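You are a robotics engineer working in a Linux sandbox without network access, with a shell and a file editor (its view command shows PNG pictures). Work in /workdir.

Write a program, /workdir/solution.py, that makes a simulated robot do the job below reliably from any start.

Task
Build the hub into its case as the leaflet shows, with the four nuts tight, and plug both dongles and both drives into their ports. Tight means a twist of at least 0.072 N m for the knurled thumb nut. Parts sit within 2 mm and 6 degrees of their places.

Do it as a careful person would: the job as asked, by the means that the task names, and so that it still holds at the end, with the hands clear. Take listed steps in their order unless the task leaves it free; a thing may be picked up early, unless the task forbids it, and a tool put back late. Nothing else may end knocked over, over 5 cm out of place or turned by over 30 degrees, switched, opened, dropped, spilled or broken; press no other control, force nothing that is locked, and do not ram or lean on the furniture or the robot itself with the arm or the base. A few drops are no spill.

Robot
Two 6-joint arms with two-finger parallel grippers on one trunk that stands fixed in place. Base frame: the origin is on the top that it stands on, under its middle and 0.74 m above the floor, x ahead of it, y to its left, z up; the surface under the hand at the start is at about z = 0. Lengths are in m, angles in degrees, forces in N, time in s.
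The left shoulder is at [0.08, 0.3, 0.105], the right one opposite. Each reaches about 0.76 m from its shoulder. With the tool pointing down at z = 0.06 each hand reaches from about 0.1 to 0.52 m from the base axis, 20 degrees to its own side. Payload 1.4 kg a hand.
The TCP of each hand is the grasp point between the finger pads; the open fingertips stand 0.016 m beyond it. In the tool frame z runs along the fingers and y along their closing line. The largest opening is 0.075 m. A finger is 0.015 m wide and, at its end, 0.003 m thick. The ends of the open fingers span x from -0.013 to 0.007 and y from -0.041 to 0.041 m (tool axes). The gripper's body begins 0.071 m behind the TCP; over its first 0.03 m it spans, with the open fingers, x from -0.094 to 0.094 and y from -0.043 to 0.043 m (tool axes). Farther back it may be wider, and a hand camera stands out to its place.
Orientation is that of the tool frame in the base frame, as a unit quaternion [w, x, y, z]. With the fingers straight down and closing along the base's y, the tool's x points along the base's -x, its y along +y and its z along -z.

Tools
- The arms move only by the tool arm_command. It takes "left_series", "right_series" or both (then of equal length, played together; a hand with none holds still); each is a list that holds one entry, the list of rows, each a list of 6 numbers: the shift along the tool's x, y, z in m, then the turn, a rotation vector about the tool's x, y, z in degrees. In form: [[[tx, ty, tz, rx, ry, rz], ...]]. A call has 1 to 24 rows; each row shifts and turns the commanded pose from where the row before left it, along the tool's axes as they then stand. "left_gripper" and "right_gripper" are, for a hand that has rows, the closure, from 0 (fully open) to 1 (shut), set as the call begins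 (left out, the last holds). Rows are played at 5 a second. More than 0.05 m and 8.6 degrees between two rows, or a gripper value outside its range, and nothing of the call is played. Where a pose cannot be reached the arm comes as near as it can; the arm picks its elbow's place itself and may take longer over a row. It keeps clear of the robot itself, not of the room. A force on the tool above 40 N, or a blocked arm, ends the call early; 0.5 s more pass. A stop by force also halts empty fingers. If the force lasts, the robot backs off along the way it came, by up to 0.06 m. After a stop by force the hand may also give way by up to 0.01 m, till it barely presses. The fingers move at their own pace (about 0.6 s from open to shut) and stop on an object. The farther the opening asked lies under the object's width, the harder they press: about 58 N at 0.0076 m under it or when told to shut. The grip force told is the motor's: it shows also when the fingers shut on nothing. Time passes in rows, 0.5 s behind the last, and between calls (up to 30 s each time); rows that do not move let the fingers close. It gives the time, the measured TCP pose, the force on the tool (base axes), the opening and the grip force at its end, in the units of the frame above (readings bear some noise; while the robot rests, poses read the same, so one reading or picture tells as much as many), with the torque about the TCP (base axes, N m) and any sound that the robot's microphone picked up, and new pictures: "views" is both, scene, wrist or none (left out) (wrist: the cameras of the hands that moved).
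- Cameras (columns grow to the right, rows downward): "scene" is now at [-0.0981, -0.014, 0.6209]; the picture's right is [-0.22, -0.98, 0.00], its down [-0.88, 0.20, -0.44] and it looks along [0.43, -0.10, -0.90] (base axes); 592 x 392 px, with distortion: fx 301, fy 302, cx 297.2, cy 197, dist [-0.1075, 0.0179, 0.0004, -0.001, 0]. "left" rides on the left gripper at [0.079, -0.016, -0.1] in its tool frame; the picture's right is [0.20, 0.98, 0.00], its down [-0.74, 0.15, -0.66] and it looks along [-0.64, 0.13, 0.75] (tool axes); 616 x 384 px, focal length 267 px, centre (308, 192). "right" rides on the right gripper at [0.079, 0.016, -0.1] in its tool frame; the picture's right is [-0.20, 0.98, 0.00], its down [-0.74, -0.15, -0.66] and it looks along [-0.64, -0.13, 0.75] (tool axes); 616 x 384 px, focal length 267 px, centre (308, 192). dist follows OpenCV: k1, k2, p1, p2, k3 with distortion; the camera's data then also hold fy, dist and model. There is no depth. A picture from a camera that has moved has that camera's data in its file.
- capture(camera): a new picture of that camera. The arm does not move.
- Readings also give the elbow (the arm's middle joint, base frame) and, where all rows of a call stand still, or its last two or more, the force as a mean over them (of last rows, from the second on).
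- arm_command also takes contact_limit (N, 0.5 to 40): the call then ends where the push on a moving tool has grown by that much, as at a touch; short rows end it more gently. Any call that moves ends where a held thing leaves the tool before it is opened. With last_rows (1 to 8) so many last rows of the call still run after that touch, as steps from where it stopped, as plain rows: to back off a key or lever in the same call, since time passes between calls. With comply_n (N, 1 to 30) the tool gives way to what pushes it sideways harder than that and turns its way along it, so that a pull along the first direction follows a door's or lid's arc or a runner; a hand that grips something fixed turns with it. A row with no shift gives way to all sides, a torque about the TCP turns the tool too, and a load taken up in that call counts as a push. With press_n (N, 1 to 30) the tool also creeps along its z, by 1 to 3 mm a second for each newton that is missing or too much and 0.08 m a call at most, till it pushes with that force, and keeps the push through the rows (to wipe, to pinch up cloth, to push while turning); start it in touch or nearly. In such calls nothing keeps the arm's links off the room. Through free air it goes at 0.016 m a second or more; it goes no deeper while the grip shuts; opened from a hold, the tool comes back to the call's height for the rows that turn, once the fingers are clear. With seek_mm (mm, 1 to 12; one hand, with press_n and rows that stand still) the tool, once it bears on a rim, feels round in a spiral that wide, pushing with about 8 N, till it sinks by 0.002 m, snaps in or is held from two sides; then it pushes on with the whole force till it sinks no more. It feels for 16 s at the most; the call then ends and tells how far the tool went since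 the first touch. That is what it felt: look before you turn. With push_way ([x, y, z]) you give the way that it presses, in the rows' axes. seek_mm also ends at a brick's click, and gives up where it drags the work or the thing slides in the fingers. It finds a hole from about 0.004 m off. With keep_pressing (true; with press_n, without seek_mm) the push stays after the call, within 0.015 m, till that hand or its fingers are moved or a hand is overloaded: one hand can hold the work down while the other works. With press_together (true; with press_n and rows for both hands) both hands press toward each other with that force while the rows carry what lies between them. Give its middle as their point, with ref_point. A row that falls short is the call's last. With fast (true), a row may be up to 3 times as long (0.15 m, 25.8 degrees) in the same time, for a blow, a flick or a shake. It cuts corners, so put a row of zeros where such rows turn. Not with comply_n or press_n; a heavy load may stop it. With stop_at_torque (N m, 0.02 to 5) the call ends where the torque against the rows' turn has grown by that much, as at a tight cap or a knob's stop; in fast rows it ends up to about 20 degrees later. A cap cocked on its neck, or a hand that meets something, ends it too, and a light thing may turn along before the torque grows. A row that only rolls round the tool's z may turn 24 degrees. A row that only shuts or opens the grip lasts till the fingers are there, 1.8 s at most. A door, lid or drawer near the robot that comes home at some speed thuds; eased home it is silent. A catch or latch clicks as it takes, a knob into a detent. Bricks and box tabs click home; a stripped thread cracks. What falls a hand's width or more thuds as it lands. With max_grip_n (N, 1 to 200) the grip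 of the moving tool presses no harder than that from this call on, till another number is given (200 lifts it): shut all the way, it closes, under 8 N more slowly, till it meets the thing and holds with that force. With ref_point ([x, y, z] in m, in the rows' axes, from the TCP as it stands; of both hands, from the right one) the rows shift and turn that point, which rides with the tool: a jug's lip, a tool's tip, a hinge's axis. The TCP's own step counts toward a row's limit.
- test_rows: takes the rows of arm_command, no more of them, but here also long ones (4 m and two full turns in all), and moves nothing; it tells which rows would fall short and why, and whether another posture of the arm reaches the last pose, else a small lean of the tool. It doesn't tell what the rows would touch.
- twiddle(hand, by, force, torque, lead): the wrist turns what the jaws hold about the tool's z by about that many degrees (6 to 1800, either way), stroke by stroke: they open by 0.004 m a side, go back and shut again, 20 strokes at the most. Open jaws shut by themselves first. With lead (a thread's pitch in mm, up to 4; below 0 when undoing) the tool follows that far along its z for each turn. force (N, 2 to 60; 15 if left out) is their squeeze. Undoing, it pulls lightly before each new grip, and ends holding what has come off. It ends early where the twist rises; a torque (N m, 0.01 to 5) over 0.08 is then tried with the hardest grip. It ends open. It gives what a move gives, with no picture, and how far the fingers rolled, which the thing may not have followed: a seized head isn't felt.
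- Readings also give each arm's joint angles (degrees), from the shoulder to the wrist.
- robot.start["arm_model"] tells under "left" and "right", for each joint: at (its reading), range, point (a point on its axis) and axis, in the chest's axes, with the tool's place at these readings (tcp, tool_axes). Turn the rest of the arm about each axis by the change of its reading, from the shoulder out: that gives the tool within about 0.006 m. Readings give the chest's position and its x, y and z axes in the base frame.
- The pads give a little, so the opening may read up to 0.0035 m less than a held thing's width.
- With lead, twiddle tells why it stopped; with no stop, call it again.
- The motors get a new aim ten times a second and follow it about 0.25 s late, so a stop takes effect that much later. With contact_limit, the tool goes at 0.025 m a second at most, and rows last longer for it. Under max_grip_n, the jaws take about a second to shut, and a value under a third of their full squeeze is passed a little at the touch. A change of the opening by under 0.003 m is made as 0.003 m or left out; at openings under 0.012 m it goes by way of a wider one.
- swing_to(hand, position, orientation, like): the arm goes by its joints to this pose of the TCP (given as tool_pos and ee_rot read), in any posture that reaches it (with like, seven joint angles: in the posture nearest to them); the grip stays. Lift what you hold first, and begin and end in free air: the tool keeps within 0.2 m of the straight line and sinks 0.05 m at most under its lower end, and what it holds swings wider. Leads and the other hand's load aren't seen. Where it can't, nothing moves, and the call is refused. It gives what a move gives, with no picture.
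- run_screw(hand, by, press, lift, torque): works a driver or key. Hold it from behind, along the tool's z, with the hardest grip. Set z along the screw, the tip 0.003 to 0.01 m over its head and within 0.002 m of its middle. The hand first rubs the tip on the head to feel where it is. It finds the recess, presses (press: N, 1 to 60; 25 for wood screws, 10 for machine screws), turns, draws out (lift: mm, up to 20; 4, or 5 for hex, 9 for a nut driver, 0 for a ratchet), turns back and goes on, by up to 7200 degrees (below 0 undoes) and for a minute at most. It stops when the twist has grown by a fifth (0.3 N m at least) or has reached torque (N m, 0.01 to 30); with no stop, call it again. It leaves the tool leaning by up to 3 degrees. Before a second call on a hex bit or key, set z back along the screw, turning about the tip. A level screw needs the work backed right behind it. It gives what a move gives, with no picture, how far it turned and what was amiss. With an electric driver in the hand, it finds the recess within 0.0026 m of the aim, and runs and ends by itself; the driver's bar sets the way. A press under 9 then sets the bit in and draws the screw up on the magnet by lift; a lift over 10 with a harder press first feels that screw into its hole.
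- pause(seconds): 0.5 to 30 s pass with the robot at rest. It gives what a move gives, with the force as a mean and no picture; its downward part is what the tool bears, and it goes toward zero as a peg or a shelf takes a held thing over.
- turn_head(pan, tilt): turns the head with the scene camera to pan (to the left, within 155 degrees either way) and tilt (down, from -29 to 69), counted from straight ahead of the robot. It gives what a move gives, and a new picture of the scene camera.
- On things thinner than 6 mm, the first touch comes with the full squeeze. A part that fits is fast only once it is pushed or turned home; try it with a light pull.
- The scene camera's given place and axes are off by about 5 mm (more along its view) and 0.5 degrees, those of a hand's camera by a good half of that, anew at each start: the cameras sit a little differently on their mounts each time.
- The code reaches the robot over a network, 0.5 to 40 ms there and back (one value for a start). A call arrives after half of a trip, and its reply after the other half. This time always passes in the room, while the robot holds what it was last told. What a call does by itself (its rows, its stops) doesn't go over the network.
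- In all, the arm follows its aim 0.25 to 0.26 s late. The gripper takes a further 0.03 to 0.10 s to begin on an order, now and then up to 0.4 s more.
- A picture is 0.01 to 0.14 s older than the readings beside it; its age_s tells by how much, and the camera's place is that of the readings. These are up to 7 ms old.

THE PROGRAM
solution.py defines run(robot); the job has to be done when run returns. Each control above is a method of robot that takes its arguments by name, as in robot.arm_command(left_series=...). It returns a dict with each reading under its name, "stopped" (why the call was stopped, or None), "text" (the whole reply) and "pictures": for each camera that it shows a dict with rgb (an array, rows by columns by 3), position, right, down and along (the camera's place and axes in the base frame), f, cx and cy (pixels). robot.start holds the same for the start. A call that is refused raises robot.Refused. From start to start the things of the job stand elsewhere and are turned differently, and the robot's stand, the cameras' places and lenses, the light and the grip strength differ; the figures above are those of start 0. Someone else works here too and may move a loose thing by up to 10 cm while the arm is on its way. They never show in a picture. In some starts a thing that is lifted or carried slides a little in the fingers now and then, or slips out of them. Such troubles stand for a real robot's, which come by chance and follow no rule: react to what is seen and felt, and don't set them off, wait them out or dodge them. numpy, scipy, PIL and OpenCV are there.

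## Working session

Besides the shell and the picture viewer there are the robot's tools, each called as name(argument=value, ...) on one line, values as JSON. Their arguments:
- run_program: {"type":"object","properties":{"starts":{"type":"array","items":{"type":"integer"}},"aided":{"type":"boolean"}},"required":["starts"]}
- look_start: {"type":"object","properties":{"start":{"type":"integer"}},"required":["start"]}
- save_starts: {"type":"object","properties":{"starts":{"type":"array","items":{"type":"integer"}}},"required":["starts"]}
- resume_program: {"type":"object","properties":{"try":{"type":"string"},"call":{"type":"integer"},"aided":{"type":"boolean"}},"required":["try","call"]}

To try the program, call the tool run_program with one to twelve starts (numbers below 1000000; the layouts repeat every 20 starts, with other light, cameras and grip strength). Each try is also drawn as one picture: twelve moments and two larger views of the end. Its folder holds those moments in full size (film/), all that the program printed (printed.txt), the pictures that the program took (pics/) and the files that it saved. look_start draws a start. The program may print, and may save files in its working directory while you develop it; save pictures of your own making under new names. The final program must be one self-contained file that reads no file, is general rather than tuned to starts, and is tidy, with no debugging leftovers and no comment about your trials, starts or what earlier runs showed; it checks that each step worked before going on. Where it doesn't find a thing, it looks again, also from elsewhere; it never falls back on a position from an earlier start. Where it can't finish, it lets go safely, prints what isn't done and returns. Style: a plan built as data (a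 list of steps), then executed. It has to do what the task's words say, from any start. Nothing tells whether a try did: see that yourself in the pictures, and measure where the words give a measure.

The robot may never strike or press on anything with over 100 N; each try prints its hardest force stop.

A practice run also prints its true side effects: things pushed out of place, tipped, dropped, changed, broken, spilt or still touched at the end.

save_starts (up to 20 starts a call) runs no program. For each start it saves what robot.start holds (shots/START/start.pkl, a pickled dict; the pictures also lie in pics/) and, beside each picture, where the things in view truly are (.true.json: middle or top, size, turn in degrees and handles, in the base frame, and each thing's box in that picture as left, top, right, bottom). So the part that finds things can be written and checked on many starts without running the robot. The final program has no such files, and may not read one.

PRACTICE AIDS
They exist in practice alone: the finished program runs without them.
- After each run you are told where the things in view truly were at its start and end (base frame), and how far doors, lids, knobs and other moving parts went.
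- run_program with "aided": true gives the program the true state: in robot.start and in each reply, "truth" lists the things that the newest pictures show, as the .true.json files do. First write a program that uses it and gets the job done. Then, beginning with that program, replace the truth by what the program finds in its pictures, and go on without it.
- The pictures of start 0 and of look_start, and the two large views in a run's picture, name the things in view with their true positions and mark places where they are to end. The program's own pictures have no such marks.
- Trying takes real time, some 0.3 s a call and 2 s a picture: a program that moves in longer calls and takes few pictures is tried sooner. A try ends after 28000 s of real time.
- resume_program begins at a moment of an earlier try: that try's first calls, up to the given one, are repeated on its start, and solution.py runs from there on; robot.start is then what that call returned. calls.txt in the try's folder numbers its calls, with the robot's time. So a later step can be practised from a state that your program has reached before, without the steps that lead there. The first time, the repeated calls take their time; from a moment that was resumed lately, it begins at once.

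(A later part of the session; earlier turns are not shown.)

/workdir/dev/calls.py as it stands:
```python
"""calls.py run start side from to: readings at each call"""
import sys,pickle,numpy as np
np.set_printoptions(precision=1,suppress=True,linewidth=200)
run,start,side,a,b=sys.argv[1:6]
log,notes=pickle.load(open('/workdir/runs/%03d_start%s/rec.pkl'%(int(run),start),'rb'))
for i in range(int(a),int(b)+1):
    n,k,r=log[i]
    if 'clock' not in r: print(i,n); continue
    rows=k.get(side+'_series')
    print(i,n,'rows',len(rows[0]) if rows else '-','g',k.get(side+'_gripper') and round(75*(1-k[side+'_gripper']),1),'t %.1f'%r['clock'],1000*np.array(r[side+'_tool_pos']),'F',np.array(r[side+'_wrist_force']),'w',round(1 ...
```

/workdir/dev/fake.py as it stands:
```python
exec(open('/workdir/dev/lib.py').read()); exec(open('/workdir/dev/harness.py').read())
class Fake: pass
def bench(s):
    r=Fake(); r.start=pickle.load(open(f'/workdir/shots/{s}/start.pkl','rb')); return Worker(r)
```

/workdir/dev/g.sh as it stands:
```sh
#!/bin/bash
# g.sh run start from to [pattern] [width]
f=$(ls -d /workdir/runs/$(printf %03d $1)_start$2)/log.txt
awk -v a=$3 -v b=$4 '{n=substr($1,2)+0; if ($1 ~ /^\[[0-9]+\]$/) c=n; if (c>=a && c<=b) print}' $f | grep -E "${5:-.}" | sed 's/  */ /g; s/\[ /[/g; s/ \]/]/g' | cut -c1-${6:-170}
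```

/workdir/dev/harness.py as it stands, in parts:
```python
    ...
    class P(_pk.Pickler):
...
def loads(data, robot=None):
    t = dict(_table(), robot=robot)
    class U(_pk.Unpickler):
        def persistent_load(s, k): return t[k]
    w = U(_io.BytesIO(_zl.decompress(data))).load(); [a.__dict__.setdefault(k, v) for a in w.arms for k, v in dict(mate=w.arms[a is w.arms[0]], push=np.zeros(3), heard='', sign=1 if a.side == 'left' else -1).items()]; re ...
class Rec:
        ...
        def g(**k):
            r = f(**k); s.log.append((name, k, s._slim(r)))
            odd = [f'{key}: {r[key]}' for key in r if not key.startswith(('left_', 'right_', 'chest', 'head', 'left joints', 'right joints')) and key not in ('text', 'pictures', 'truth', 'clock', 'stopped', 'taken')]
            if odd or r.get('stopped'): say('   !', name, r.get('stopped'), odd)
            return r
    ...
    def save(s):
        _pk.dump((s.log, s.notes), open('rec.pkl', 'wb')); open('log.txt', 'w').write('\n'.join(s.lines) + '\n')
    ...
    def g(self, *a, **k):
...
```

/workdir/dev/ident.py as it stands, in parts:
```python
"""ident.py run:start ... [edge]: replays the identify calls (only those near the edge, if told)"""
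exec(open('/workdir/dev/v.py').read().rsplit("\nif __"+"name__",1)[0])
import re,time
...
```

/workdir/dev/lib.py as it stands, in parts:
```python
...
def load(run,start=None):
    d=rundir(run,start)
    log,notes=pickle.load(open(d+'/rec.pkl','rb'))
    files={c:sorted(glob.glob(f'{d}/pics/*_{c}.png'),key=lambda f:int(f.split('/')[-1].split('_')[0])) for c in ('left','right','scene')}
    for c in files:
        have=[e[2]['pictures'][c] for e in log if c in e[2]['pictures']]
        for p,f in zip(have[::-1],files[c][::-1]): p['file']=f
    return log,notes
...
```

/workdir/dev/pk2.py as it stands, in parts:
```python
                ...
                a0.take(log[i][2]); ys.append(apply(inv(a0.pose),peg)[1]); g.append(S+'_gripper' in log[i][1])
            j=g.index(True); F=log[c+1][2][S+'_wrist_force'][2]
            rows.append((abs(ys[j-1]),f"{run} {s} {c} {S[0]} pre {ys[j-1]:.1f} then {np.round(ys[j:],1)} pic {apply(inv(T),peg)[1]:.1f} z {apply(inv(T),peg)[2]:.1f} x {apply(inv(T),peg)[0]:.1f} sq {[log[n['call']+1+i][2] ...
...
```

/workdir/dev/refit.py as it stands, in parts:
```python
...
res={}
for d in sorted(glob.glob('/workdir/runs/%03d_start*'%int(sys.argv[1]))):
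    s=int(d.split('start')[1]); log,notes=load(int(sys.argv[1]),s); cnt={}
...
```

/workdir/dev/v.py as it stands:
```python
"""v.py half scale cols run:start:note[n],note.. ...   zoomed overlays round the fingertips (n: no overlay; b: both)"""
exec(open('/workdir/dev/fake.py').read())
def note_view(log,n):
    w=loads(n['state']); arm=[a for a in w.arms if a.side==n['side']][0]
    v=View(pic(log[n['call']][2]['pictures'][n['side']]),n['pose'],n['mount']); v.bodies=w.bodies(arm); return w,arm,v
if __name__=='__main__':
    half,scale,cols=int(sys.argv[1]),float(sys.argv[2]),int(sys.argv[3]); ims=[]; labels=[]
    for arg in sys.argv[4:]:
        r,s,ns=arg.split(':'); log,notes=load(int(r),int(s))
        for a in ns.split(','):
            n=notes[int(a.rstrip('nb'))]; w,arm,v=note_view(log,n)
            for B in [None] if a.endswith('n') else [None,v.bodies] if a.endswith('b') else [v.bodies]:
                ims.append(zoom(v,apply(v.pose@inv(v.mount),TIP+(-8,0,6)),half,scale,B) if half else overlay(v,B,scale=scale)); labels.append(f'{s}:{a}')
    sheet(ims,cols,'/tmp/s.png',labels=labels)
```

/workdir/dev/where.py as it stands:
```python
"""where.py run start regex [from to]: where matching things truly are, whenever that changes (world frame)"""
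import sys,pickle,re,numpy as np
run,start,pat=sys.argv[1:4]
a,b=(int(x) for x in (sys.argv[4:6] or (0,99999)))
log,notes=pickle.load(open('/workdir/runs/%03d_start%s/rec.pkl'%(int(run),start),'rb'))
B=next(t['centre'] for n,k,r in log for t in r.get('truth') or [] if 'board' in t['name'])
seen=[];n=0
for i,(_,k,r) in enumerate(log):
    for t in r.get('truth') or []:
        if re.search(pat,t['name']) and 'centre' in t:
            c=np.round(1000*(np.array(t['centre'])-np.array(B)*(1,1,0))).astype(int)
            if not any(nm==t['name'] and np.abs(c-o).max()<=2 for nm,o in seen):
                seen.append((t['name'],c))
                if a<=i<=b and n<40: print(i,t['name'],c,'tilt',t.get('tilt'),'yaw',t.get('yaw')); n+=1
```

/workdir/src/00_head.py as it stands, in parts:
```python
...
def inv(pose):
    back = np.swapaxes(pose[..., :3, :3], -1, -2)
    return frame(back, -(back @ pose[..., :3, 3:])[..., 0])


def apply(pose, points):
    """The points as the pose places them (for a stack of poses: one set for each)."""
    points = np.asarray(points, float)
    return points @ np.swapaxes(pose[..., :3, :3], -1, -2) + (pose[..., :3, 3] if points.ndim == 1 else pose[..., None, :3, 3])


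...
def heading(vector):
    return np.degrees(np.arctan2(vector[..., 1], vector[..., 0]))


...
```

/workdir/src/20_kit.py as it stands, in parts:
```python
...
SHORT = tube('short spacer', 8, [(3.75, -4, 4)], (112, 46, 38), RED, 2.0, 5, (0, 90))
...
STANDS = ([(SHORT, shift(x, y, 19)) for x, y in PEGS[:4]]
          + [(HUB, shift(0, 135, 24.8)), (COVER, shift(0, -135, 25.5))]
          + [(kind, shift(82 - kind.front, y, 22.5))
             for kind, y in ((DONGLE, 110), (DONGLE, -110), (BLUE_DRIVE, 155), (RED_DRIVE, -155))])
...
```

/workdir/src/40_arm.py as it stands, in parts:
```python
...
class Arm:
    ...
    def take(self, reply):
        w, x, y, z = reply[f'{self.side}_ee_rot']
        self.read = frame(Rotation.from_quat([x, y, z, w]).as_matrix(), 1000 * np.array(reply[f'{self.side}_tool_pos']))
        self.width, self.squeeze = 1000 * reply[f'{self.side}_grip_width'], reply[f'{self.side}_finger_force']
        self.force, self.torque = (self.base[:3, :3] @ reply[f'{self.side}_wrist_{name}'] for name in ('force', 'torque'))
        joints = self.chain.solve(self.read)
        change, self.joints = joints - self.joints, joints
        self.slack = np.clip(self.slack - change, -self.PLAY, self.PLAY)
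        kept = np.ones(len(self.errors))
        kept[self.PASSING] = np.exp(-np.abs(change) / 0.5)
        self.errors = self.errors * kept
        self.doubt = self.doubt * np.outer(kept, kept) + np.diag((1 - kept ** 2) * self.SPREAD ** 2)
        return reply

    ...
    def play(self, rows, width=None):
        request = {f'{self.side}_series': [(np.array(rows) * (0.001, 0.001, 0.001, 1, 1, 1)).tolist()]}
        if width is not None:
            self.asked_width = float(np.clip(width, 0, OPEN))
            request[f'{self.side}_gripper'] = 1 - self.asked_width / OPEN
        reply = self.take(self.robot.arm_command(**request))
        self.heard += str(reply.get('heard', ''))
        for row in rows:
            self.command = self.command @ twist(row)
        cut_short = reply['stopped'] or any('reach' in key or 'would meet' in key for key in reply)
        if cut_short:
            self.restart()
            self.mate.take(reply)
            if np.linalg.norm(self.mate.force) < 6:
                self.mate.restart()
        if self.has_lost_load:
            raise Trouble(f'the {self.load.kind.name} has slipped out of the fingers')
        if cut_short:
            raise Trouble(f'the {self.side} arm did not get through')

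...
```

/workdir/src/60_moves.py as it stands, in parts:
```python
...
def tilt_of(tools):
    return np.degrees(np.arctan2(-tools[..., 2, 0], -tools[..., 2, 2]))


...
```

```bash
cd /workdir && python dev/calls.py 36 25 left 144 160; python dev/where.py 36 25 "short spacer"; python dev/pk2.py 36 | cut -c1-130
```

```text
144 capture
145 arm_command rows 10 g None t 388.7 [207.4 158.   42.8] F [ 0.5 -1.2 -0.3] w 14.4 0.1 
146 arm_command rows 9 g None t 391.0 [207.8 158.9  42.6] F [-0.7 -0.7 -0.5] w 14.4 0.3 
147 arm_command rows 9 g None t 393.4 [209.5 158.8  44.2] F [0.8 0.4 0.1] w 14.4 0.0 
148 arm_command rows 10 g None t 396.0 [209.1 159.3  35.4] F [-0.3 -0.3  0.9] w 14.4 0.0 
149 arm_command rows 9 g None t 398.3 [209.2 159.   33.3] F [-0.2 -0.6  0. ] w 14.4 0.1 
150 arm_command rows 9 g None t 400.7 [207.4 159.7  33.2] F [ 0.9 -0.2 -0.8] w 14.4 0.1 
151 arm_command rows 1 g 6.3 t 402.4 [206.9 160.   33.2] F [ 0.1  0.3 -0.6] w 7.2 3.2 
152 arm_command rows 2 g None t 403.8 [206.9 159.7  33. ] F [ 0.   0.5 -0.2] w 7.2 3.1 
153 arm_command rows 2 g None t 405.2 [206.9 159.6  33. ] F [-1.2  0.2  0.2] w 7.2 3.2 
154 arm_command rows 2 g None t 406.6 [206.8 159.6  33. ] F [-0.3  0.5  0.3] w 7.2 3.3 
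155 arm_command rows 2 g None t 407.9 [206.8 159.6  33. ] F [-0.5 -0.4  0.7] w 7.2 3.5 
156 arm_command rows 2 g None t 409.2 [206.8 159.5  33. ] F [ 0.4  0.4 -0.1] w 7.2 2.6 
157 arm_command rows 2 g None t 410.7 [206.7 159.5  33. ] F [-1.2  0.1  0.2] w 7.2 2.0 
158 arm_command rows 2 g None t 411.4 [207.1 159.9  33. ] F [ 0.  -0.7  0.2] w 11.4 0.1 
159 arm_command rows 22 g None t 416.4 [265.  453.8 186.5] F [ 2.  -0.2  0.1] w 6.6 0.0 
160 arm_command rows - g None t 418.0 [265.  453.8 186.4] F [ 1.7 -0.6  0.6] w 6.6 0.1 
10 short spacer [-115  105   19] tilt 0 yaw -90.0
10 short spacer [-115  141   19] tilt 0 yaw -90.0
13 short spacer [-115 -105   19] tilt 0 yaw -90.0
13 short spacer [-115 -141   19] tilt 0 yaw -90.0
129 short spacer [-115  142   34] tilt 1 yaw -82.0
131 short spacer [-31 -19  72] tilt 1 yaw 173.0
132 short spacer [-32 -22  71] tilt 1 yaw 173.0
134 short spacer [-32 -23  68] tilt 1 yaw 173.0
136 short spacer [-34 -23  56] tilt 1 yaw 173.0
137 short spacer [-33 -24  37] tilt 0 yaw 173.0
159 short spacer [-119  128   13] tilt 90 yaw 147.0
36 25 128 l pre -0.0 then [-0.1 0.] pic -0.2 z 12.5 x 0.6 sq [5.6] Fz -1.4 
36 37 214 r pre 0.0 then [-0.1 -0.2] pic 0.1 z 13.3 x 0.6 sq [4.0] Fz -3.1 
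36 35 195 r pre -0.1 then [0.5 1.5] pic 2.7 z 12.8 x 0.5 sq [44.4] Fz 0.6 
36 24 218 l pre 0.1 then [0.1 0.1] pic -0.6 z 12.5 x 0.5 sq [4.7] Fz -2.8 
36 26 238 l pre -0.1 then [-0.2 -0.2] pic -0.3 z 13.5 x -0.6 sq [5.8] Fz -1.8 
36 37 150 l pre -0.1 then [0.4 -0.] pic 0.0 z 13.2 x 0.6 sq [5.1] Fz -2.2 
36 38 194 l pre -0.1 then [-0.1 -0.1] pic -0.8 z 11.5 x 0.7 sq [46.5] Fz -1.1 
36 29 154 r pre -0.1 then [0.4 0.4] pic 0.6 z 12.6 x 0.5 sq [4.0] Fz -1.0 
36 24 172 l pre 0.1 then [0.2 0.3] pic -0.9 z 11.8 x 1.9 sq [3.8] Fz -1.6 
36 32 172 l pre 0.1 then [0.3 0.4] pic -0.1 z 13.2 x -0.2 sq [4.9] Fz -0.9 
36 26 152 l pre 0.1 then [0.4 0.4] pic -0.3 z 12.9 x 1.9 sq [4.8] Fz -1.8 
36 32 193 l pre 0.1 then [0.8 0.2] pic -0.3 z 11.6 x 0.2 sq [5.0] Fz -2.3 
36 21 159 l pre -0.1 then [-0.5 -0.5] pic -0.3 z 12.4 x 1.0 sq [44.6] Fz -1.5 
36 32 112 l pre 0.2 then [0.3 0.3] pic 0.4 z 12.2 x 0.4 sq [5.2] Fz -0.2 
36 38 144 r pre -0.2 then [-0.2 0.4] pic 0.6 z 13.3 x 1.0 sq [4.9] Fz -4.0 
36 35 225 l pre -0.2 then [-0.2 -0.2] pic -0.3 z 12.6 x 1.3 sq [5.6] Fz -4.2 
36 26 177 l pre 0.2 then [0.2 0.2] pic -0.8 z 12.8 x 1.2 sq [4.9] Fz -2.4 
36 34 162 r pre 0.2 then [0.2 -0.3] pic 0.3 z 12.8 x 1.6 sq [4.8] Fz -3.3 
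36 34 241 l pre -0.2 then [-0.5 -0.9] pic -0.5 z 13.3 x -0.5 sq [48.3] Fz -1.0 
36 33 190 r pre -0.3 then [-0.1 -0.3] pic -0.4 z 12.7 x 1.9 sq [6.8] Fz -2.0 
36 35 259 l pre -0.3 then [-0.6 -0.8] pic -0.6 z 14.1 x -0.5 sq [45.0] Fz -2.8 
36 38 121 l pre -0.3 then [0.1 0.2] pic -0.3 z 12.8 x 1.3 sq [5.6] Fz -1.2 
36 37 247 l pre -0.3 then [0.1 -0.2] pic 0.2 z 12.3 x 1.3 sq [6.0] Fz -3.2 
36 24 135 l pre -0.3 then [-0.2 -0.2] pic -0.8 z 12.7 x 1.6 sq [5.3] Fz -2.1 
36 21 129 l pre -0.3 then [-0.2 -0.3] pic -0.5 z 12.4 x 2.5 sq [5.6] Fz -0.7 
36 28 252 l pre 0.3 then [0.4 0.1] pic -0.1 z 12.7 x 2.6 sq [4.3] Fz -0.8 
36 26 208 l pre -0.4 then [0. 0.] pic -0.9 z 12.5 x 1.2 sq [5.1] Fz -1.2 
36 29 204 l pre -0.4 then [0.2 -0.1] pic -0.2 z 13.1 x 1.6 sq [6.4] Fz -3.5 
36 34 192 r pre 0.4 then [0.4 0.4] pic 0.4 z 12.5 x 1.9 sq [5.8] Fz -1.4 
36 29 130 r pre 0.4 then [0.5 0.6] pic 0.2 z 12.2 x 0.7 sq [4.3] Fz -3.4 
36 32 144 l pre 0.5 then [0.5 -0.3] pic -0.1 z 12.5 x -0.0 sq [3.2] Fz -1.4 
36 37 174 r pre 0.5 then [0.5 0.2] pic 0.8 z 12.9 x 1.2 sq [4.4] Fz -1.0 
36 21 208 l pre -0.5 then [-0.4 -0.1] pic -0.5 z 12.1 x 1.2 sq [3.5] Fz -0.2 
36 28 159 l pre -0.6 then [-2. -2.3] pic -3.1 z 12.5 x 2.9 sq [7.0] Fz 0.0 
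36 34 133 l pre -0.6 then [-0.5 -0.5] pic -1.3 z 12.7 x 0.5 sq [6.0] Fz -1.2 
36 33 117 r pre 0.6 then [0.6 0.2] pic -0.2 z 11.0 x 1.8 sq [4.1] Fz -2.0 
36 33 215 r pre 0.8 then [0.7 0.7] pic 1.1 z 14.1 x 0.4 sq [4.2] Fz -1.3 
36 35 171 r pre 0.9 then [1.1 1.] pic 1.0 z 11.8 x -0.1 sq [6.1] Fz -0.9 
36 28 137 l pre 0.9 then [0.9 0.9] pic 0.8 z 12.9 x 1.4 sq [5.0] Fz -1.4 
36 24 193 l pre -0.9 then [-0.7 -0.2] pic -1.1 z 12.0 x -0.3 sq [4.1] Fz -1.5 
36 38 169 r pre 1.0 then [1.9 1.9] pic 2.9 z 14.1 x 0.2 sq [5.9] Fz -0.5 
36 33 149 r pre -1.1 then [-0.4 -0.6] pic -1.0 z 12.3 x 0.8 sq [6.7] Fz -2.3 
36 21 185 l pre -1.1 then [-1.2 -1.2] pic -1.1 z 11.4 x 0.1 sq [3.4] Fz -2.5 
36 29 181 r pre 1.3 then [1.2 1.2] pic 1.2 z 12.8 x -1.3 sq [4.6] Fz 0.6 
```

```bash
cd /workdir && cat dev/x_pin.py; ls dev; for s in 22 26; do grep -v " look \| load \|locate\|identify\|mount\|errors" runs/035_start$s/log.txt | sed 's/  */ /g' | cut -c1-170 | head -24; done
```

```text
def dev_run(robot):
    w = Worker(robot)
    dice = np.random.default_rng(int(abs(w.arms[0].base[0, 3]) * 1e4))
    for arm in w.arms: w.get_bearings(arm)
    Z = [np.zeros(6)]
    S = {'p4.7': [(4.7, 200)], 'p5.8': [(5.8, 200)], 'p6.5': [(6.5, 200)], '10-5.8': [(10, 200), (5.8, 200)], 'shut4': [(0, 4)], 'shut10': [(0, 10)]}
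    for k, part in enumerate([p for p in w.loose if p.kind is SHORT]):
        move = Planner(w, part).to_seat(part, CASE @ PLAN[0][2], 30 * UP, lambda arm, tools: -0.08 * np.abs(tilt_of(tools) - 12))
        arm, peg = move.arm, part.pose[:3, 3].copy()
        centre = part.pose @ move.grasp
        w.travel(arm, shift(z=14) @ centre, width=15.5)
        w.look(arm)
        arm.settle(shift(z=9) @ centre, within=1.0)
        for name in dice.permutation(list(S)):
            goal = centre @ shift(y=dice.choice([-1.3, 1.3]))
            arm.settle(goal, within=0.7)
            v = w.look(arm); before = apply(inv(v.pose @ inv(arm.mount)), peg)[1]
            q = Part(SHORT, shift(*peg)); keep = w.loose; v.bodies = [b for b in v.bodies if b is not part]
            f = _locate(v, q, (2, 2, 0, 0, 0, 0), [SHORT.dim]); moved = np.linalg.norm(q.pose[:3, 3] - peg)
            a0 = apply(inv(arm.pose), peg)[1]
            for width, limit in S[name]: arm.play(Z, width, max_grip_n=limit)
            ws = arm.width, arm.squeeze; a1 = apply(inv(arm.pose), peg)[1]
            arm.follow([shift(z=6.5) @ goal] * 2, pace=3); F = arm.force[2]; z = arm.miss(goal)[2]
            arm.follow([shift(z=-1) @ goal] * 2, pace=3)
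            say('RES', name, 'moved', moved, 'before', before, 'shift', (a1 - a0) * np.sign(before), *ws, 'Fz', F, z)
            arm.grip(15.5)
            if F < -5: break
        w.rise(arm)
armfit.py
ba.py
base.py
bias.py
build.sh
calls.py
cap.py
colours.py
conf.py
crops.py
ed.py
edge.py
edge2.py
fake.py
g.sh
good.py
harness.py
held.py
ident.py
kin.py
kitfit.py
lay.py
lib.py
pk.py
pk2.py
plans.py
plugfit.py
push.py
rec.py
refit.py
resume.sh
sheet.py
standid.py
susp.py
tr.py
v.py
where.py
x_app.py
x_capture.py
x_pin.py
x_push.py
x_selfcol.py
x_stiff.py
x_survey.py
x_truthfind.py
[1] grip 75.0 75.0 0.0
[3] grip 12 11.8 0.1
[5] grip 40 39.8 0.0
[20] grip 75.0 75.0 0.0
[22] grip 12 11.7 0.1
[24] grip 40 39.8 0.1
[51] RES 10-5.8 moved 0.32 before 1.61 shift -0.92 6.0 48.5 Fz -0.9 -4.64
[52] grip 15.5 16.1 0.2
[57] RES p6.5 moved 0.06 before -2.07 shift -1.13 6.9 6.0 Fz -1.2 -4.52
[58] grip 15.5 15.9 0.0
[65] RES shut10 moved 0.0 before 2.34 shift -2.02 1.6 57.8 Fz -5.7 0.83
[66] grip 15.5 15.1 0.0
[77] RES p6.5 moved 0.63 before 2.22 shift -0.9 6.9 3.7 Fz -1.9 -6.01
[78] grip 15.5 15.8 0.2
[85] RES shut10 moved 0.91 before 1.49 shift -0.28 6.1 13.3 Fz -1.6 -4.24
[86] grip 15.5 15.4 0.1
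[92] RES p5.8 moved 0.0 before 0.86 shift 0.27 5.0 0.1 Fz -1.4 -3.92
[93] grip 15.5 15.9 0.1
[100] RES shut4 moved 0.0 before -2.12 shift -1.9 2.1 6.3 Fz -5.3 -0.09
[101] grip 15.5 15.3 0.0
[112] RES p6.5 moved 0.5 before -0.53 shift 0.55 7.3 4.7 Fz -0.2 -1.37
[113] grip 15.5 15.4 0.1
[120] RES p4.7 moved 1.57 before 2.45 shift -2.54 7.0 13.2 Fz -2.1 -0.25
[121] grip 15.5 15.3 0.1
[1] grip 75.0 74.9 0.0
[3] grip 12 11.9 0.1
[5] grip 40 39.9 0.1
[20] grip 75.0 74.9 0.0
[22] grip 12 11.9 0.1
[24] grip 40 39.9 0.0
[51] RES p5.8 moved 0.4 before 3.07 shift -1.59 6.3 47.4 Fz -0.8 -3.66
[52] grip 15.5 15.4 0.2
[55] ! arm_command stopped in row 1 (right hand): the held thing left the tool; the commanded pose is now the measured one ['stopped in row 1 (right hand): the held thing
[55] ENDED the right arm did not get through
[55] cpu 3.73
```

```bash
cd /workdir; for x in "35 190 200 right" "38 163 173 right" "34 226 234 left" "28 155 165 left"; do set -- $x; echo == $x; python dev/calls.py 36 $1 $4 $2 $3; done
```

```text
== 35 190 200 right
190 arm_command rows 9 g None t 506.5 [ 252.4 -108.3   43.9] F [0.3 1.6 1. ] w 14.3 0.1 
191 arm_command rows 9 g None t 508.9 [ 252.6 -107.7   45. ] F [-0.1 -1.1 -0.9] w 14.3 0.1 
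192 arm_command rows 10 g None t 511.4 [ 253.1 -107.4   36. ] F [-0.7  1.3  0.4] w 14.3 0.0 
193 arm_command rows 1 g 6.3 t 513.1 [ 253.5 -107.7   36. ] F [-0.7  0.8  0.1] w 6.2 44.4 
194 arm_command rows 3 g None t 514.8 [ 254.5 -108.5   34.4] F [-1.1 -1.6  1.5] w 6.7 41.6 
195 capture
196 arm_command rows 6 g None t 516.2 [ 255.  -107.8   34.7] F [1.1 0.2 0.6] w 7.0 0.0 
197 arm_command rows 2 g None t 517.1 [ 255.  -107.8   34.7] F [-0.8 -0.2  0.9] w 7.0 0.0 
198 arm_command rows 5 g None t 518.6 [ 253.6 -109.9   52. ] F [ 1.4  1.  -1.5] w 7.0 0.2 
199 arm_command rows 1 g None t 519.5 [ 252.8 -111.4   57.2] F [2.5 3.9 0.6] w 7.0 0.0 
200 arm_command rows 17 g 0.0 t 523.5 [289.  -55.1 101.7] F [-0.4  0.3  1.1] w 0.0 40.6 
== 38 163 173 right
163 arm_command rows 10 g None t 424.5 [ 253.6 -109.    41.1] F [-0.6  0.7  0.1] w 14.0 0.0 
164 arm_command rows 9 g None t 426.8 [ 253.7 -111.4   42.3] F [0.2 0.3 0.6] w 14.0 0.1 
165 arm_command rows 9 g None t 429.2 [ 255.8 -109.8   44.3] F [-0.5 -0.1  0.1] w 14.0 0.1 
166 arm_command rows 10 g None t 431.8 [ 253.6 -110.4   34.8] F [ 1.6 -0.8 -0.8] w 14.0 0.0 
167 arm_command rows 1 g 6.3 t 432.5 [ 254.7 -111.    34.9] F [ 0.5  0.  -0.2] w 7.3 5.9 
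168 arm_command rows 3 g None t 433.6 [ 254.6 -110.9   34.8] F [ 0.5 -0.3  2.7] w 7.3 6.2 
169 capture
170 arm_command rows 6 g None t 435.9 [ 254.6 -110.8   43.5] F [ 2.2 -0.8 -0.5] w 6.2 1.1 
171 arm_command rows 2 g None t 436.9 [ 254.8 -111.3   43.2] F [0.3 0.3 0.5] w 6.2 0.0 
172 arm_command rows 3 g None t 438.0 [ 254.2 -112.3   60.9] F [-0.2 -0.5 -1.9] w 6.2 0.0 
173 arm_command rows 1 g None t 438.9 [ 253.6 -112.7   63.9] F [ 1.3  0.5 -0.6] w 6.2 0.1 
== 34 226 234 left
226 arm_command rows 10 g None t 537.2 [254.   96.6  36.6] F [-0.3  0.5  0.3] w 14.3 0.0 
227 arm_command rows 9 g None t 539.5 [254.5  97.9  34.4] F [-1.9  0.7 -0.1] w 14.3 0.1 
228 arm_command rows 9 g None t 541.8 [254.   96.1  35.2] F [0.6 0.1 0. ] w 14.3 0.0 
229 arm_command rows 1 g 6.3 t 543.5 [253.4  95.2  35.1] F [-0.5  0.   1. ] w 7.1 3.9 
230 arm_command rows 2 g None t 544.3 [253.8  95.6  35.1] F [0.4 0.3 0.1] w 11.2 0.0 
231 arm_command rows 2 g None t 545.8 [254.1  95.8  35.5] F [ 2.9 -4.   1.2] w 6.2 48.3 
232 arm_command rows 1 g 14.2 t 547.4 [254.   95.8  35.5] F [-0.2 -0.4  0.4] w 14.3 0.0 
233 arm_command rows 5 g None t 548.9 [253.6  96.2  53.7] F [ 0.   0.6 -1.9] w 14.3 0.0 
234 arm_command rows 1 g None t 550.4 [253.3  95.9  53.6] F [ 1.1 -1.   0.9] w 14.3 0.1 
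== 28 155 165 left
155 arm_command rows 10 g None t 448.2 [207.8 196.5  33.5] F [0.7 0.  0.4] w 14.0 0.1 
156 arm_command rows 9 g None t 450.6 [206.3 197.6  32.8] F [-0.2  0.1 -0.7] w 14.0 0.0 
157 arm_command rows 1 g 6.3 t 451.6 [207.4 198.7  32.9] F [ 0.6 -0.7 -0.2] w 7.3 7.0 
158 arm_command rows 3 g None t 452.7 [208.1 198.1  32.2] F [ 1.2 -0.9  0.3] w 7.4 7.7 
159 capture
160 arm_command rows 6 g None t 454.8 [207.4 198.2  49.1] F [0.2 0.1 0. ] w 6.0 0.0 
161 arm_command rows 2 g None t 455.7 [207.6 198.1  48.9] F [-0.5  0.4  0.6] w 6.0 0.0 
162 arm_command rows 4 g None t 457.1 [206.5 198.6  67.7] F [ 0.5  0.4 -4. ] w 6.0 0.0 
163 arm_command rows 1 g None t 458.0 [206.1 199.8  80.9] F [ 0.1 -1.1 -3.2] w 6.0 0.1 
164 arm_command rows 8 g 0.0 t 460.2 [248.1 256.9 102.4] F [ 0.2 -1.1  0.5] w 0.0 43.0 
165 capture
```

```bash
cd /workdir && python dev/pk2.py 30 32 34 > /tmp/pk.txt; wc -l /tmp/pk.txt; grep STUCK /tmp/pk.txt | cut -c1-150; echo; tail -22 /tmp/pk.txt | cut -c1-150; diff <(grep -n "def pick" -A32 old/src_032/70_skills.py | cut -d- -f2-) <(grep -n "def pick" -A32 src/70_skills.py | cut -d- -f2-)
```

```text
119 /tmp/pk.txt
32 29 125 l pre 0.0 then [0.9 1.] pic 1.6 z 12.9 x 1.7 sq [17.0] Fz -9.0 STUCK
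34 22 223 l pre -0.1 then [-1.7 -1.7 -1.6] pic -2.4 z 13.8 x 1.2 sq [59.1, 51.3] Fz -9.4 STUCK
30 31 105 r pre 0.3 then [-1. -1.2] pic -1.9 z 12.9 x 0.7 sq [46.7] Fz -10.2 STUCK
32 31 105 r pre 0.4 then [-1. -1.] pic -1.9 z 13.3 x 0.7 sq [47.6] Fz -13.1 STUCK
32 26 216 l pre -0.7 then [-1.5 -1.1] pic -2.6 z 13.6 x 2.0 sq [51.0] Fz -12.2 STUCK
34 26 188 r pre 0.7 then [1.6 1.6 1.5] pic 2.8 z 14.6 x 1.0 sq [37.6, 37.2] Fz -9.5 STUCK
34 20 133 l pre -0.8 then [-1.8 -1.7 -1.6] pic -2.2 z 13.1 x 1.6 sq [38.0, 37.1] Fz -9.7 STUCK
34 35 409 l pre -0.8 then [-0.1 -0.1 -0.1] pic 1.3 z 12.9 x 0.6 sq [45.8, 46.3] Fz -9.6 STUCK
34 35 196 r pre 1.0 then [1.9 1.9 1.9] pic 2.5 z 14.0 x 0.8 sq [46.0, 44.9] Fz -10.8 STUCK
34 34 213 l pre -1.3 then [-2.4 -2.4 -2.] pic -2.9 z 13.7 x 0.1 sq [8.1, 22.0] Fz -9.7 STUCK

34 34 152 r pre 0.7 then [-0.2 -0.2 -0.2] pic 0.1 z 14.8 x 2.5 sq [34.4, 34.2] Fz -1.0 
30 36 231 r pre 0.7 then [0.7 0.8] pic 1.0 z 13.0 x -0.6 sq [49.7] Fz -1.6 
34 20 133 l pre -0.8 then [-1.8 -1.7 -1.6] pic -2.2 z 13.1 x 1.6 sq [38.0, 37.1] Fz -9.7 STUCK
34 26 228 l pre -0.8 then [-0.9 -0.9 -0.8] pic -0.9 z 11.5 x -0.6 sq [38.3, 38.8] Fz -1.4 
34 35 409 l pre -0.8 then [-0.1 -0.1 -0.1] pic 1.3 z 12.9 x 0.6 sq [45.8, 46.3] Fz -9.6 STUCK
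32 31 197 r pre 0.8 then [0.6 0.6] pic 0.9 z 12.5 x 0.9 sq [51.3] Fz -0.5 
34 30 240 l pre -0.8 then [-1.1 -1.1 -1.1] pic -1.2 z 13.0 x 1.3 sq [51.1, 50.8] Fz -1.4 
34 34 125 l pre -0.8 then [-0.5 -0.5 -0.5] pic -1.0 z 13.4 x 0.6 sq [36.9, 37.0] Fz -1.4 
34 26 204 l pre -0.8 then [-1.3 -1.3 -0.3] pic -0.3 z 12.7 x 1.1 sq [46.6, 46.2] Fz -3.0 
34 23 133 r pre 0.8 then [1. 1. 0.7] pic 1.1 z 12.9 x 1.2 sq [52.2, 12.9] Fz -3.8 
30 26 218 l pre 0.9 then [0.7 0.5] pic 0.1 z 13.2 x 1.8 sq [14.3] Fz -1.9 
30 26 239 l pre -1.0 then [-0.9 -1.] pic -1.2 z 12.8 x 0.8 sq [13.8] Fz -2.7 
34 35 196 r pre 1.0 then [1.9 1.9 1.9] pic 2.5 z 14.0 x 0.8 sq [46.0, 44.9] Fz -10.8 STUCK
30 23 152 r pre 1.1 then [0.6 0.6] pic 1.1 z 11.8 x 0.5 sq [13.6] Fz -1.5 
30 26 194 r pre 1.1 then [0.7 0.7] pic 1.1 z 13.0 x 1.1 sq [15.5] Fz -0.8 
32 33 139 r pre -1.1 then [-0.4 -0.2] pic 0.2 z 12.3 x 1.1 sq [16.7] Fz -2.3 
32 23 128 r pre -1.1 then [-1. 0.5] pic 0.6 z 13.2 x 1.2 sq [47.6] Fz -0.4 
30 36 262 r pre 1.2 then [0.8 0.6] pic 0.9 z 12.1 x -1.0 sq [48.3] Fz -1.7 
34 34 213 l pre -1.3 then [-2.4 -2.4 -2.] pic -2.9 z 13.7 x 0.1 sq [8.1, 22.0] Fz -9.7 STUCK
30 29 169 r pre 1.5 then [1. 0.4] pic 0.9 z 12.4 x 0.2 sq [12.9] Fz -2.7 
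34 29 246 r pre 1.6 then [1.3 1.3 1.2] pic 1.1 z 11.6 x 1.0 sq [46.0, 14.3] Fz 0.1 
32 27 177 l pre -1.7 then [-0.9 -1.] pic -1.4 z 11.6 x 0.1 sq [13.9] Fz -3.3 
12,13c12,15
<         arm.grip(move.width - part.kind.squeeze)
<         if arm.squeeze < 6 or not move.width - 4.5 < arm.width < np.ptp(apply(inv(move.grasp), part.kind.points)[:, 1]) + 1:
---
>         # A hard squeeze would jam a spacer on its peg, so it is held lightly till it is off.
>         pegged = part.kind.is_round and lowest(part.pose, part.kind.points) > MAT + 3
>         arm.grip(move.width - (1.2 if pegged else part.kind.squeeze))
>         if arm.squeeze < 2 or not move.width - 4.5 < arm.width < np.ptp(apply(inv(move.grasp), part.kind.points)[:, 1]) + 1:
24a27,30
>         if pegged:
>             arm.grip(move.width - part.kind.squeeze)
>         if np.linalg.norm((part.pose - inv(move.grasp))[:3, 3]) > 4:
>             raise Trouble(f'the {part.kind.name} sits badly in the jaws')
28,33d33
<         arm.grip(arm.width + 2 * GAP)
< 
<     def rise(self, arm):
<         arm.follow(arm.eased(shift(z=[7, 14, 20]) @ arm.pose), pace=7)
< 
<     def put_down(self, move):
```

```bash
cd /workdir && for x in "28 150 165" "38 160 172" "35 186 197" "25 120 130"; do set -- $x; dev/g.sh 36 $1 $2 $3 "pick|locate|load|look" 150; done
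```

```text
[152] look left note 51 placed share 0.86 n 573 [0.72 0.22 0.27 -0.07 -0.02 -0.11] [0. 0. 0. 0. 0. 0.]
[152] locate short spacer note 52 share 0.92 n 34 [-114.51 105.03 19.] [0.49 0.03 0. 0. 0. 0.]
[159] look left note 53 placed share 0.81 n 586 [0.91 0. 0.21 -0.17 -0.07 0.08] [0. 0. 0. 0. 0. 0.]
[159] load note 54 share 0.55 n 37 [1.91 0.08 12.4] [0.52 -0.41 0.04 0.05 0.05 -0.]
[160] TROUBLE in pick : the short spacer has slipped out of the fingers
[165] look left note 55 placed share 0.84 n 464 [0.25 -0.07 0.35 -0.05 -0.03 0.13] [-0. 0. 0. 0. 0. -0.]
[162] look right note 54 placed share 0.75 n 581 [-0.37 0.07 -0.35 0.05 -0.02 0.04] [0. 0. 0. 0. 0. 0.]
[162] locate short spacer note 55 share 0.93 n 40 [-114.53 -105.15 19.] [0.47 -0.15 0. 0. 0. 0.]
[169] look right note 56 placed share 0.72 n 560 [-0.85 0.46 -0.05 0.22 -0.07 -0.04] [0. 0. 0. 0. 0. 0.]
[169] load note 57 share 0.49 n 32 [-1.68 -0.07 14.34] [1.27 1.17 0.07 -0.2 0.2 -0.]
[170] TROUBLE in pick : the short spacer has slipped out of the fingers
[188] look right note 65 placed share 0.77 n 606 [-0.2 0.06 -0.52 0.07 -0.01 0.01] [0. 0. 0. 0. 0. 0.]
[188] locate short spacer note 66 share 0.93 n 38 [-114.5 -105.09 19.] [0.5 -0.09 0. 0. 0. 0.]
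[195] look right note 67 placed share 0.75 n 579 [-1.21 -0.08 -0.61 -0.02 -0.03 0.04] [0. 0. 0. 0. 0. 0.]
[195] load note 68 share 0.62 n 26 [-0.8 -0.04 12.98] [0.72 0.66 0.05 -0.13 0.13 0.]
[196] TROUBLE in pick : the short spacer has slipped out of the fingers
[123] look left note 40 placed share 0.75 n 399 [0.08 -0.07 0.31 0.01 -0.07 0.44] [-0.44 0.08 0. 0. 0. -0.2]
[123] locate short spacer note 41 share 0.93 n 42 [-114.59 140.98 19.] [0.41 -0.02 0. 0. 0. 0.]
[128] look left note 42 placed share 0.67 n 425 [-0.05 1.65 -0.12 0.47 0.06 0.23] [-0.55 0.05 0. 0. 0. 0.06]
[128] load note 43 share 0.48 n 30 [-0.53 -0.03 12.65] [0.76 0.18 0.01 -0.01 0.04 0.]
```

```bash
cd /workdir && python dev/v.py 40 5 4 36:28:53b 36:38:56b 36:35:67b 36:25:42b
```

```text
(no output)
```

View /tmp/s.png

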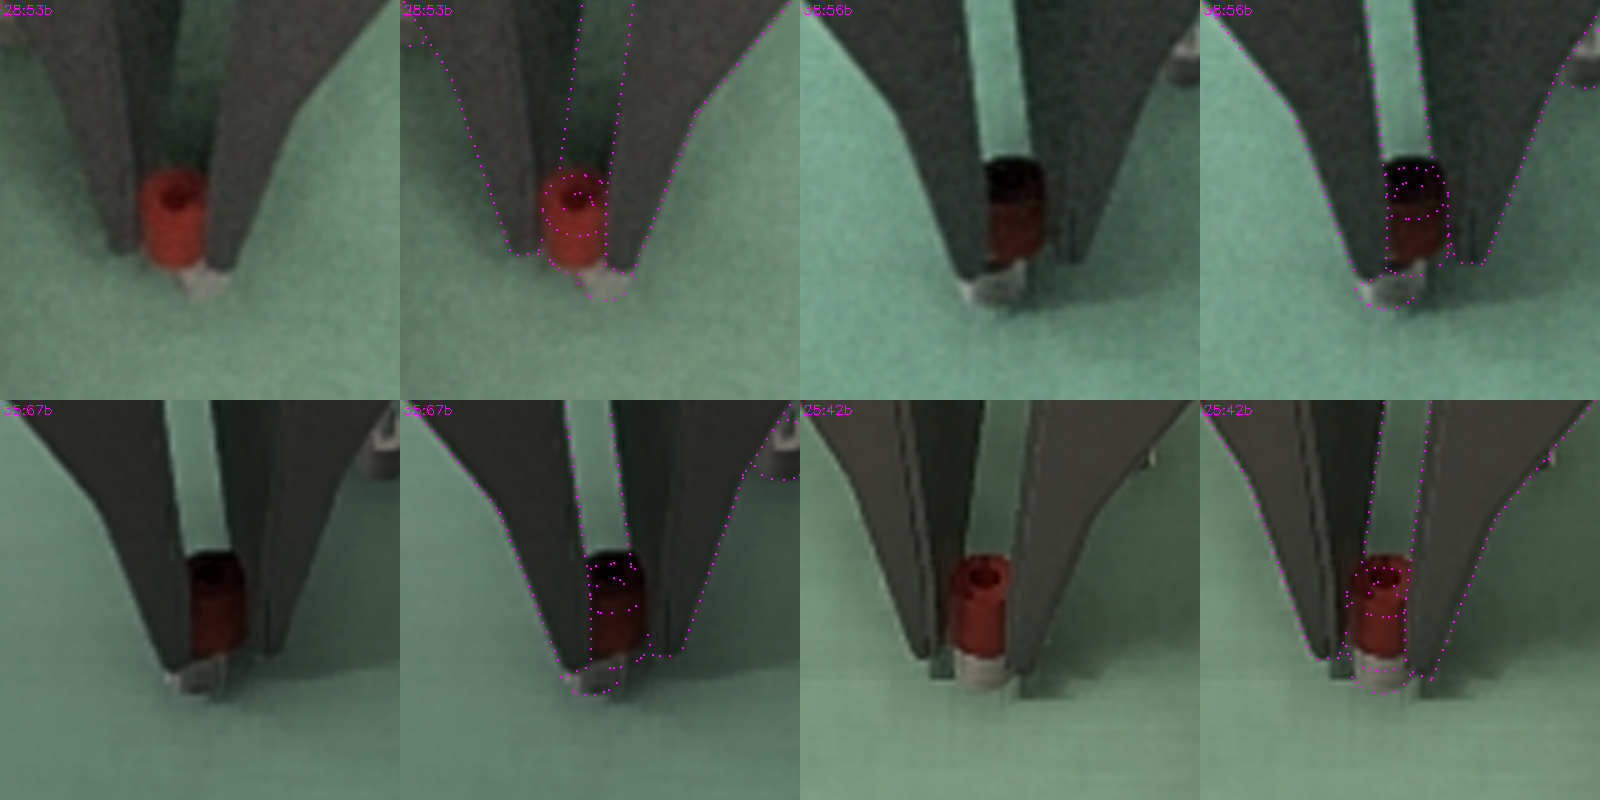

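```bash
cd /workdir && cat > dev/pk3.py <<'EOF'
"""pk3.py run... : first picks of short spacers: tool yaw, tilt, offsets before closing, and the peg's offset after"""
exec(open('/workdir/dev/v.py').read().rsplit("\nif __"+"name__",1)[0])
import glob,re
rows=[]
for run in sys.argv[1:]:
  for d in sorted(glob.glob('/workdir/runs/%03d_start*'%int(run))):
    s=int(d.split('start')[1]); done=set()
    try: log,notes=load(int(run),s)
    except Exception: continue
    for k,n in enumerate(notes):
        if n['tag']=='locate' and k+2<len(notes) and notes[k+2]['tag']=='load' and notes[k+1]['call']-n['call']<13:
            try: w=loads(notes[k+2]['state'])
            except Exception: continue
            arm=[a for a in w.arms if a.side==n['side']][0]
            if arm.load.kind is not SHORT: continue
            w0=loads(n['state']); a0=[a for a in w0.arms if a.side==n['side']][0]; T=notes[k+2]['pose']@inv(notes[k+2]['mount'])
            peg=min((P[:3,3] for kd,P in STANDS if kd is SHORT),key=lambda q:np.linalg.norm(q-T[:3,3]))
            if tuple(peg) in done or np.linalg.norm((peg-T[:3,3])[:2])>10: continue
            done.add(tuple(peg))
            c=notes[k+2]['call']; S=n['side']; P=[]; g=[]
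            for i in range(n['call']+1,c):
                a0.take(log[i][2]); P.append(apply(inv(a0.pose),peg)); g.append(S+'_gripper' in log[i][1])
            j=g.index(True); F=log[c+1][2][S+'_wrist_force'][2]; e=log[n['call']+1+j]
            rows.append((int(run),s,c,S=='left',heading(-T[:3,0]),tilt_of(T),*P[j-1],P[j][1],*apply(inv(T),peg),F,75*(1-e[1][S+'_gripper']),e[2][S+'_finger_force'],1000*log[n['call']+j][2][S+'_grip_width'],e[2]['clock']-log[n['call']+j][2]['clock']))
np.save('/tmp/pk3.npy',np.array(rows))
EOF
OMP_NUM_THREADS=1 python dev/pk3.py 26 27 28 29 30 31 32 33 34 36; python - <<'EOF'
import numpy as np
np.set_printoptions(precision=1,suppress=True,linewidth=200)
R=np.load('/tmp/pk3.npy'); print(R.shape)
bad=(np.abs(R[:,11])>1.8)|(R[:,13]<-6.5)
print('run s call L yaw tilt prex prey prez theny picx picy picz F ask sq w0 dt'); print(R[bad])
yaw=np.round(R[:,4]/15)*15
for y in np.unique(yaw): print(int(y),(yaw==y).sum(),bad[yaw==y].sum(),end=' | ')
print(); print('good mean/sd',R[~bad,6:13].mean(0),R[~bad,6:13].std(0)); print('bad',R[bad,6:13].mean(0),R[bad,6:13].std(0))
EOF
```

```text
(211, 18)
run s call L yaw tilt prex prey prez theny picx picy picz F ask sq w0 dt
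[[ 30.   31.  105.    0.  105.2   4.9   0.4   0.3  13.1  -1.    0.7  -1.9  12.9 -10.2   4.7  46.7  16.    0.9]
 [ 32.   26.  216.    1.  -29.5  11.    2.1  -0.7  13.8  -1.5   2.   -2.6  13.6 -12.2   4.7  51.   14.3   0.9]
 [ 32.   29.  125.    1.  -44.8   9.8   1.3   0.   13.1   0.9   1.7   1.6  12.9  -9.    4.7  17.   16.    1. ]
 [ 32.   31.  105.    0.  105.    4.9   0.5   0.4  13.4  -1.    0.7  -1.9  13.3 -13.1   4.7  47.6  16.    0.9]
 [ 34.   20.  133.    1.  -90.1   9.9   1.1  -0.8  13.8  -1.8   1.6  -2.2  13.1  -9.7   4.7  38.   16.    1.1]
 [ 34.   22.  223.    1.  -44.9  10.4   1.2  -0.1  13.7  -1.7   1.2  -2.4  13.8  -9.4   4.7  59.1  16.1   1.2]
 [ 34.   26.  159.    1.  -29.9  10.    1.7  -0.7  13.5  -1.1   1.3  -2.5  13.1  -1.6   4.7  36.2  16.1   1.1]
 [ 34.   26.  188.    0.   44.7  10.6   0.4   0.7  14.2   1.6   1.    2.8  14.6  -9.5   4.7  37.6  16.1   1.1]
 [ 34.   34.  213.    1.  -44.9  10.2   0.1  -1.3  13.5  -2.4   0.1  -2.9  13.7  -9.7   4.7   8.1  14.3   1.4]
 [ 34.   35.  196.    0.   44.6  10.    1.3   1.   13.6   1.9   0.8   2.5  14.  -10.8   4.7  46.   14.3   0.9]
 [ 34.   35.  409.    1.  -45.   10.    1.   -0.8  12.6  -0.1   0.6   1.3  12.9  -9.6   4.7  45.8  14.3   1.7]
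 [ 36.   28.  159.    1.  -45.1  -4.7   1.5  -0.6  12.9  -2.    2.9  -3.1  12.5   0.    6.3   7.   14.    1. ]
 [ 36.   35.  195.    0.   45.   10.1   1.2  -0.1  14.    0.5   0.5   2.7  12.8   0.6   6.3  44.4  14.3   1.7]
 [ 36.   38.  169.    0.   45.5  10.4   0.2   1.   14.1   1.9   0.2   2.9  14.1  -0.5   6.3   5.9  14.    0.7]]
-120 2 0 | -105 10 0 | -90 1 1 | -75 10 0 | -60 30 0 | -45 28 5 | -30 20 2 | -15 8 0 | 0 1 0 | 15 6 0 | 30 36 0 | 45 15 4 | 60 31 0 | 75 6 0 | 105 7 2 | 
good mean/sd [ 0.8  0.1 13.6  0.   0.8 -0.  12.6] [0.6 0.5 0.5 0.5 0.8 0.7 0.7]
bad [ 1.  -0.1 13.5 -0.4  1.1 -0.4 13.4] [0.6 0.7 0.4 1.5 0.7 2.4 0.6]
```

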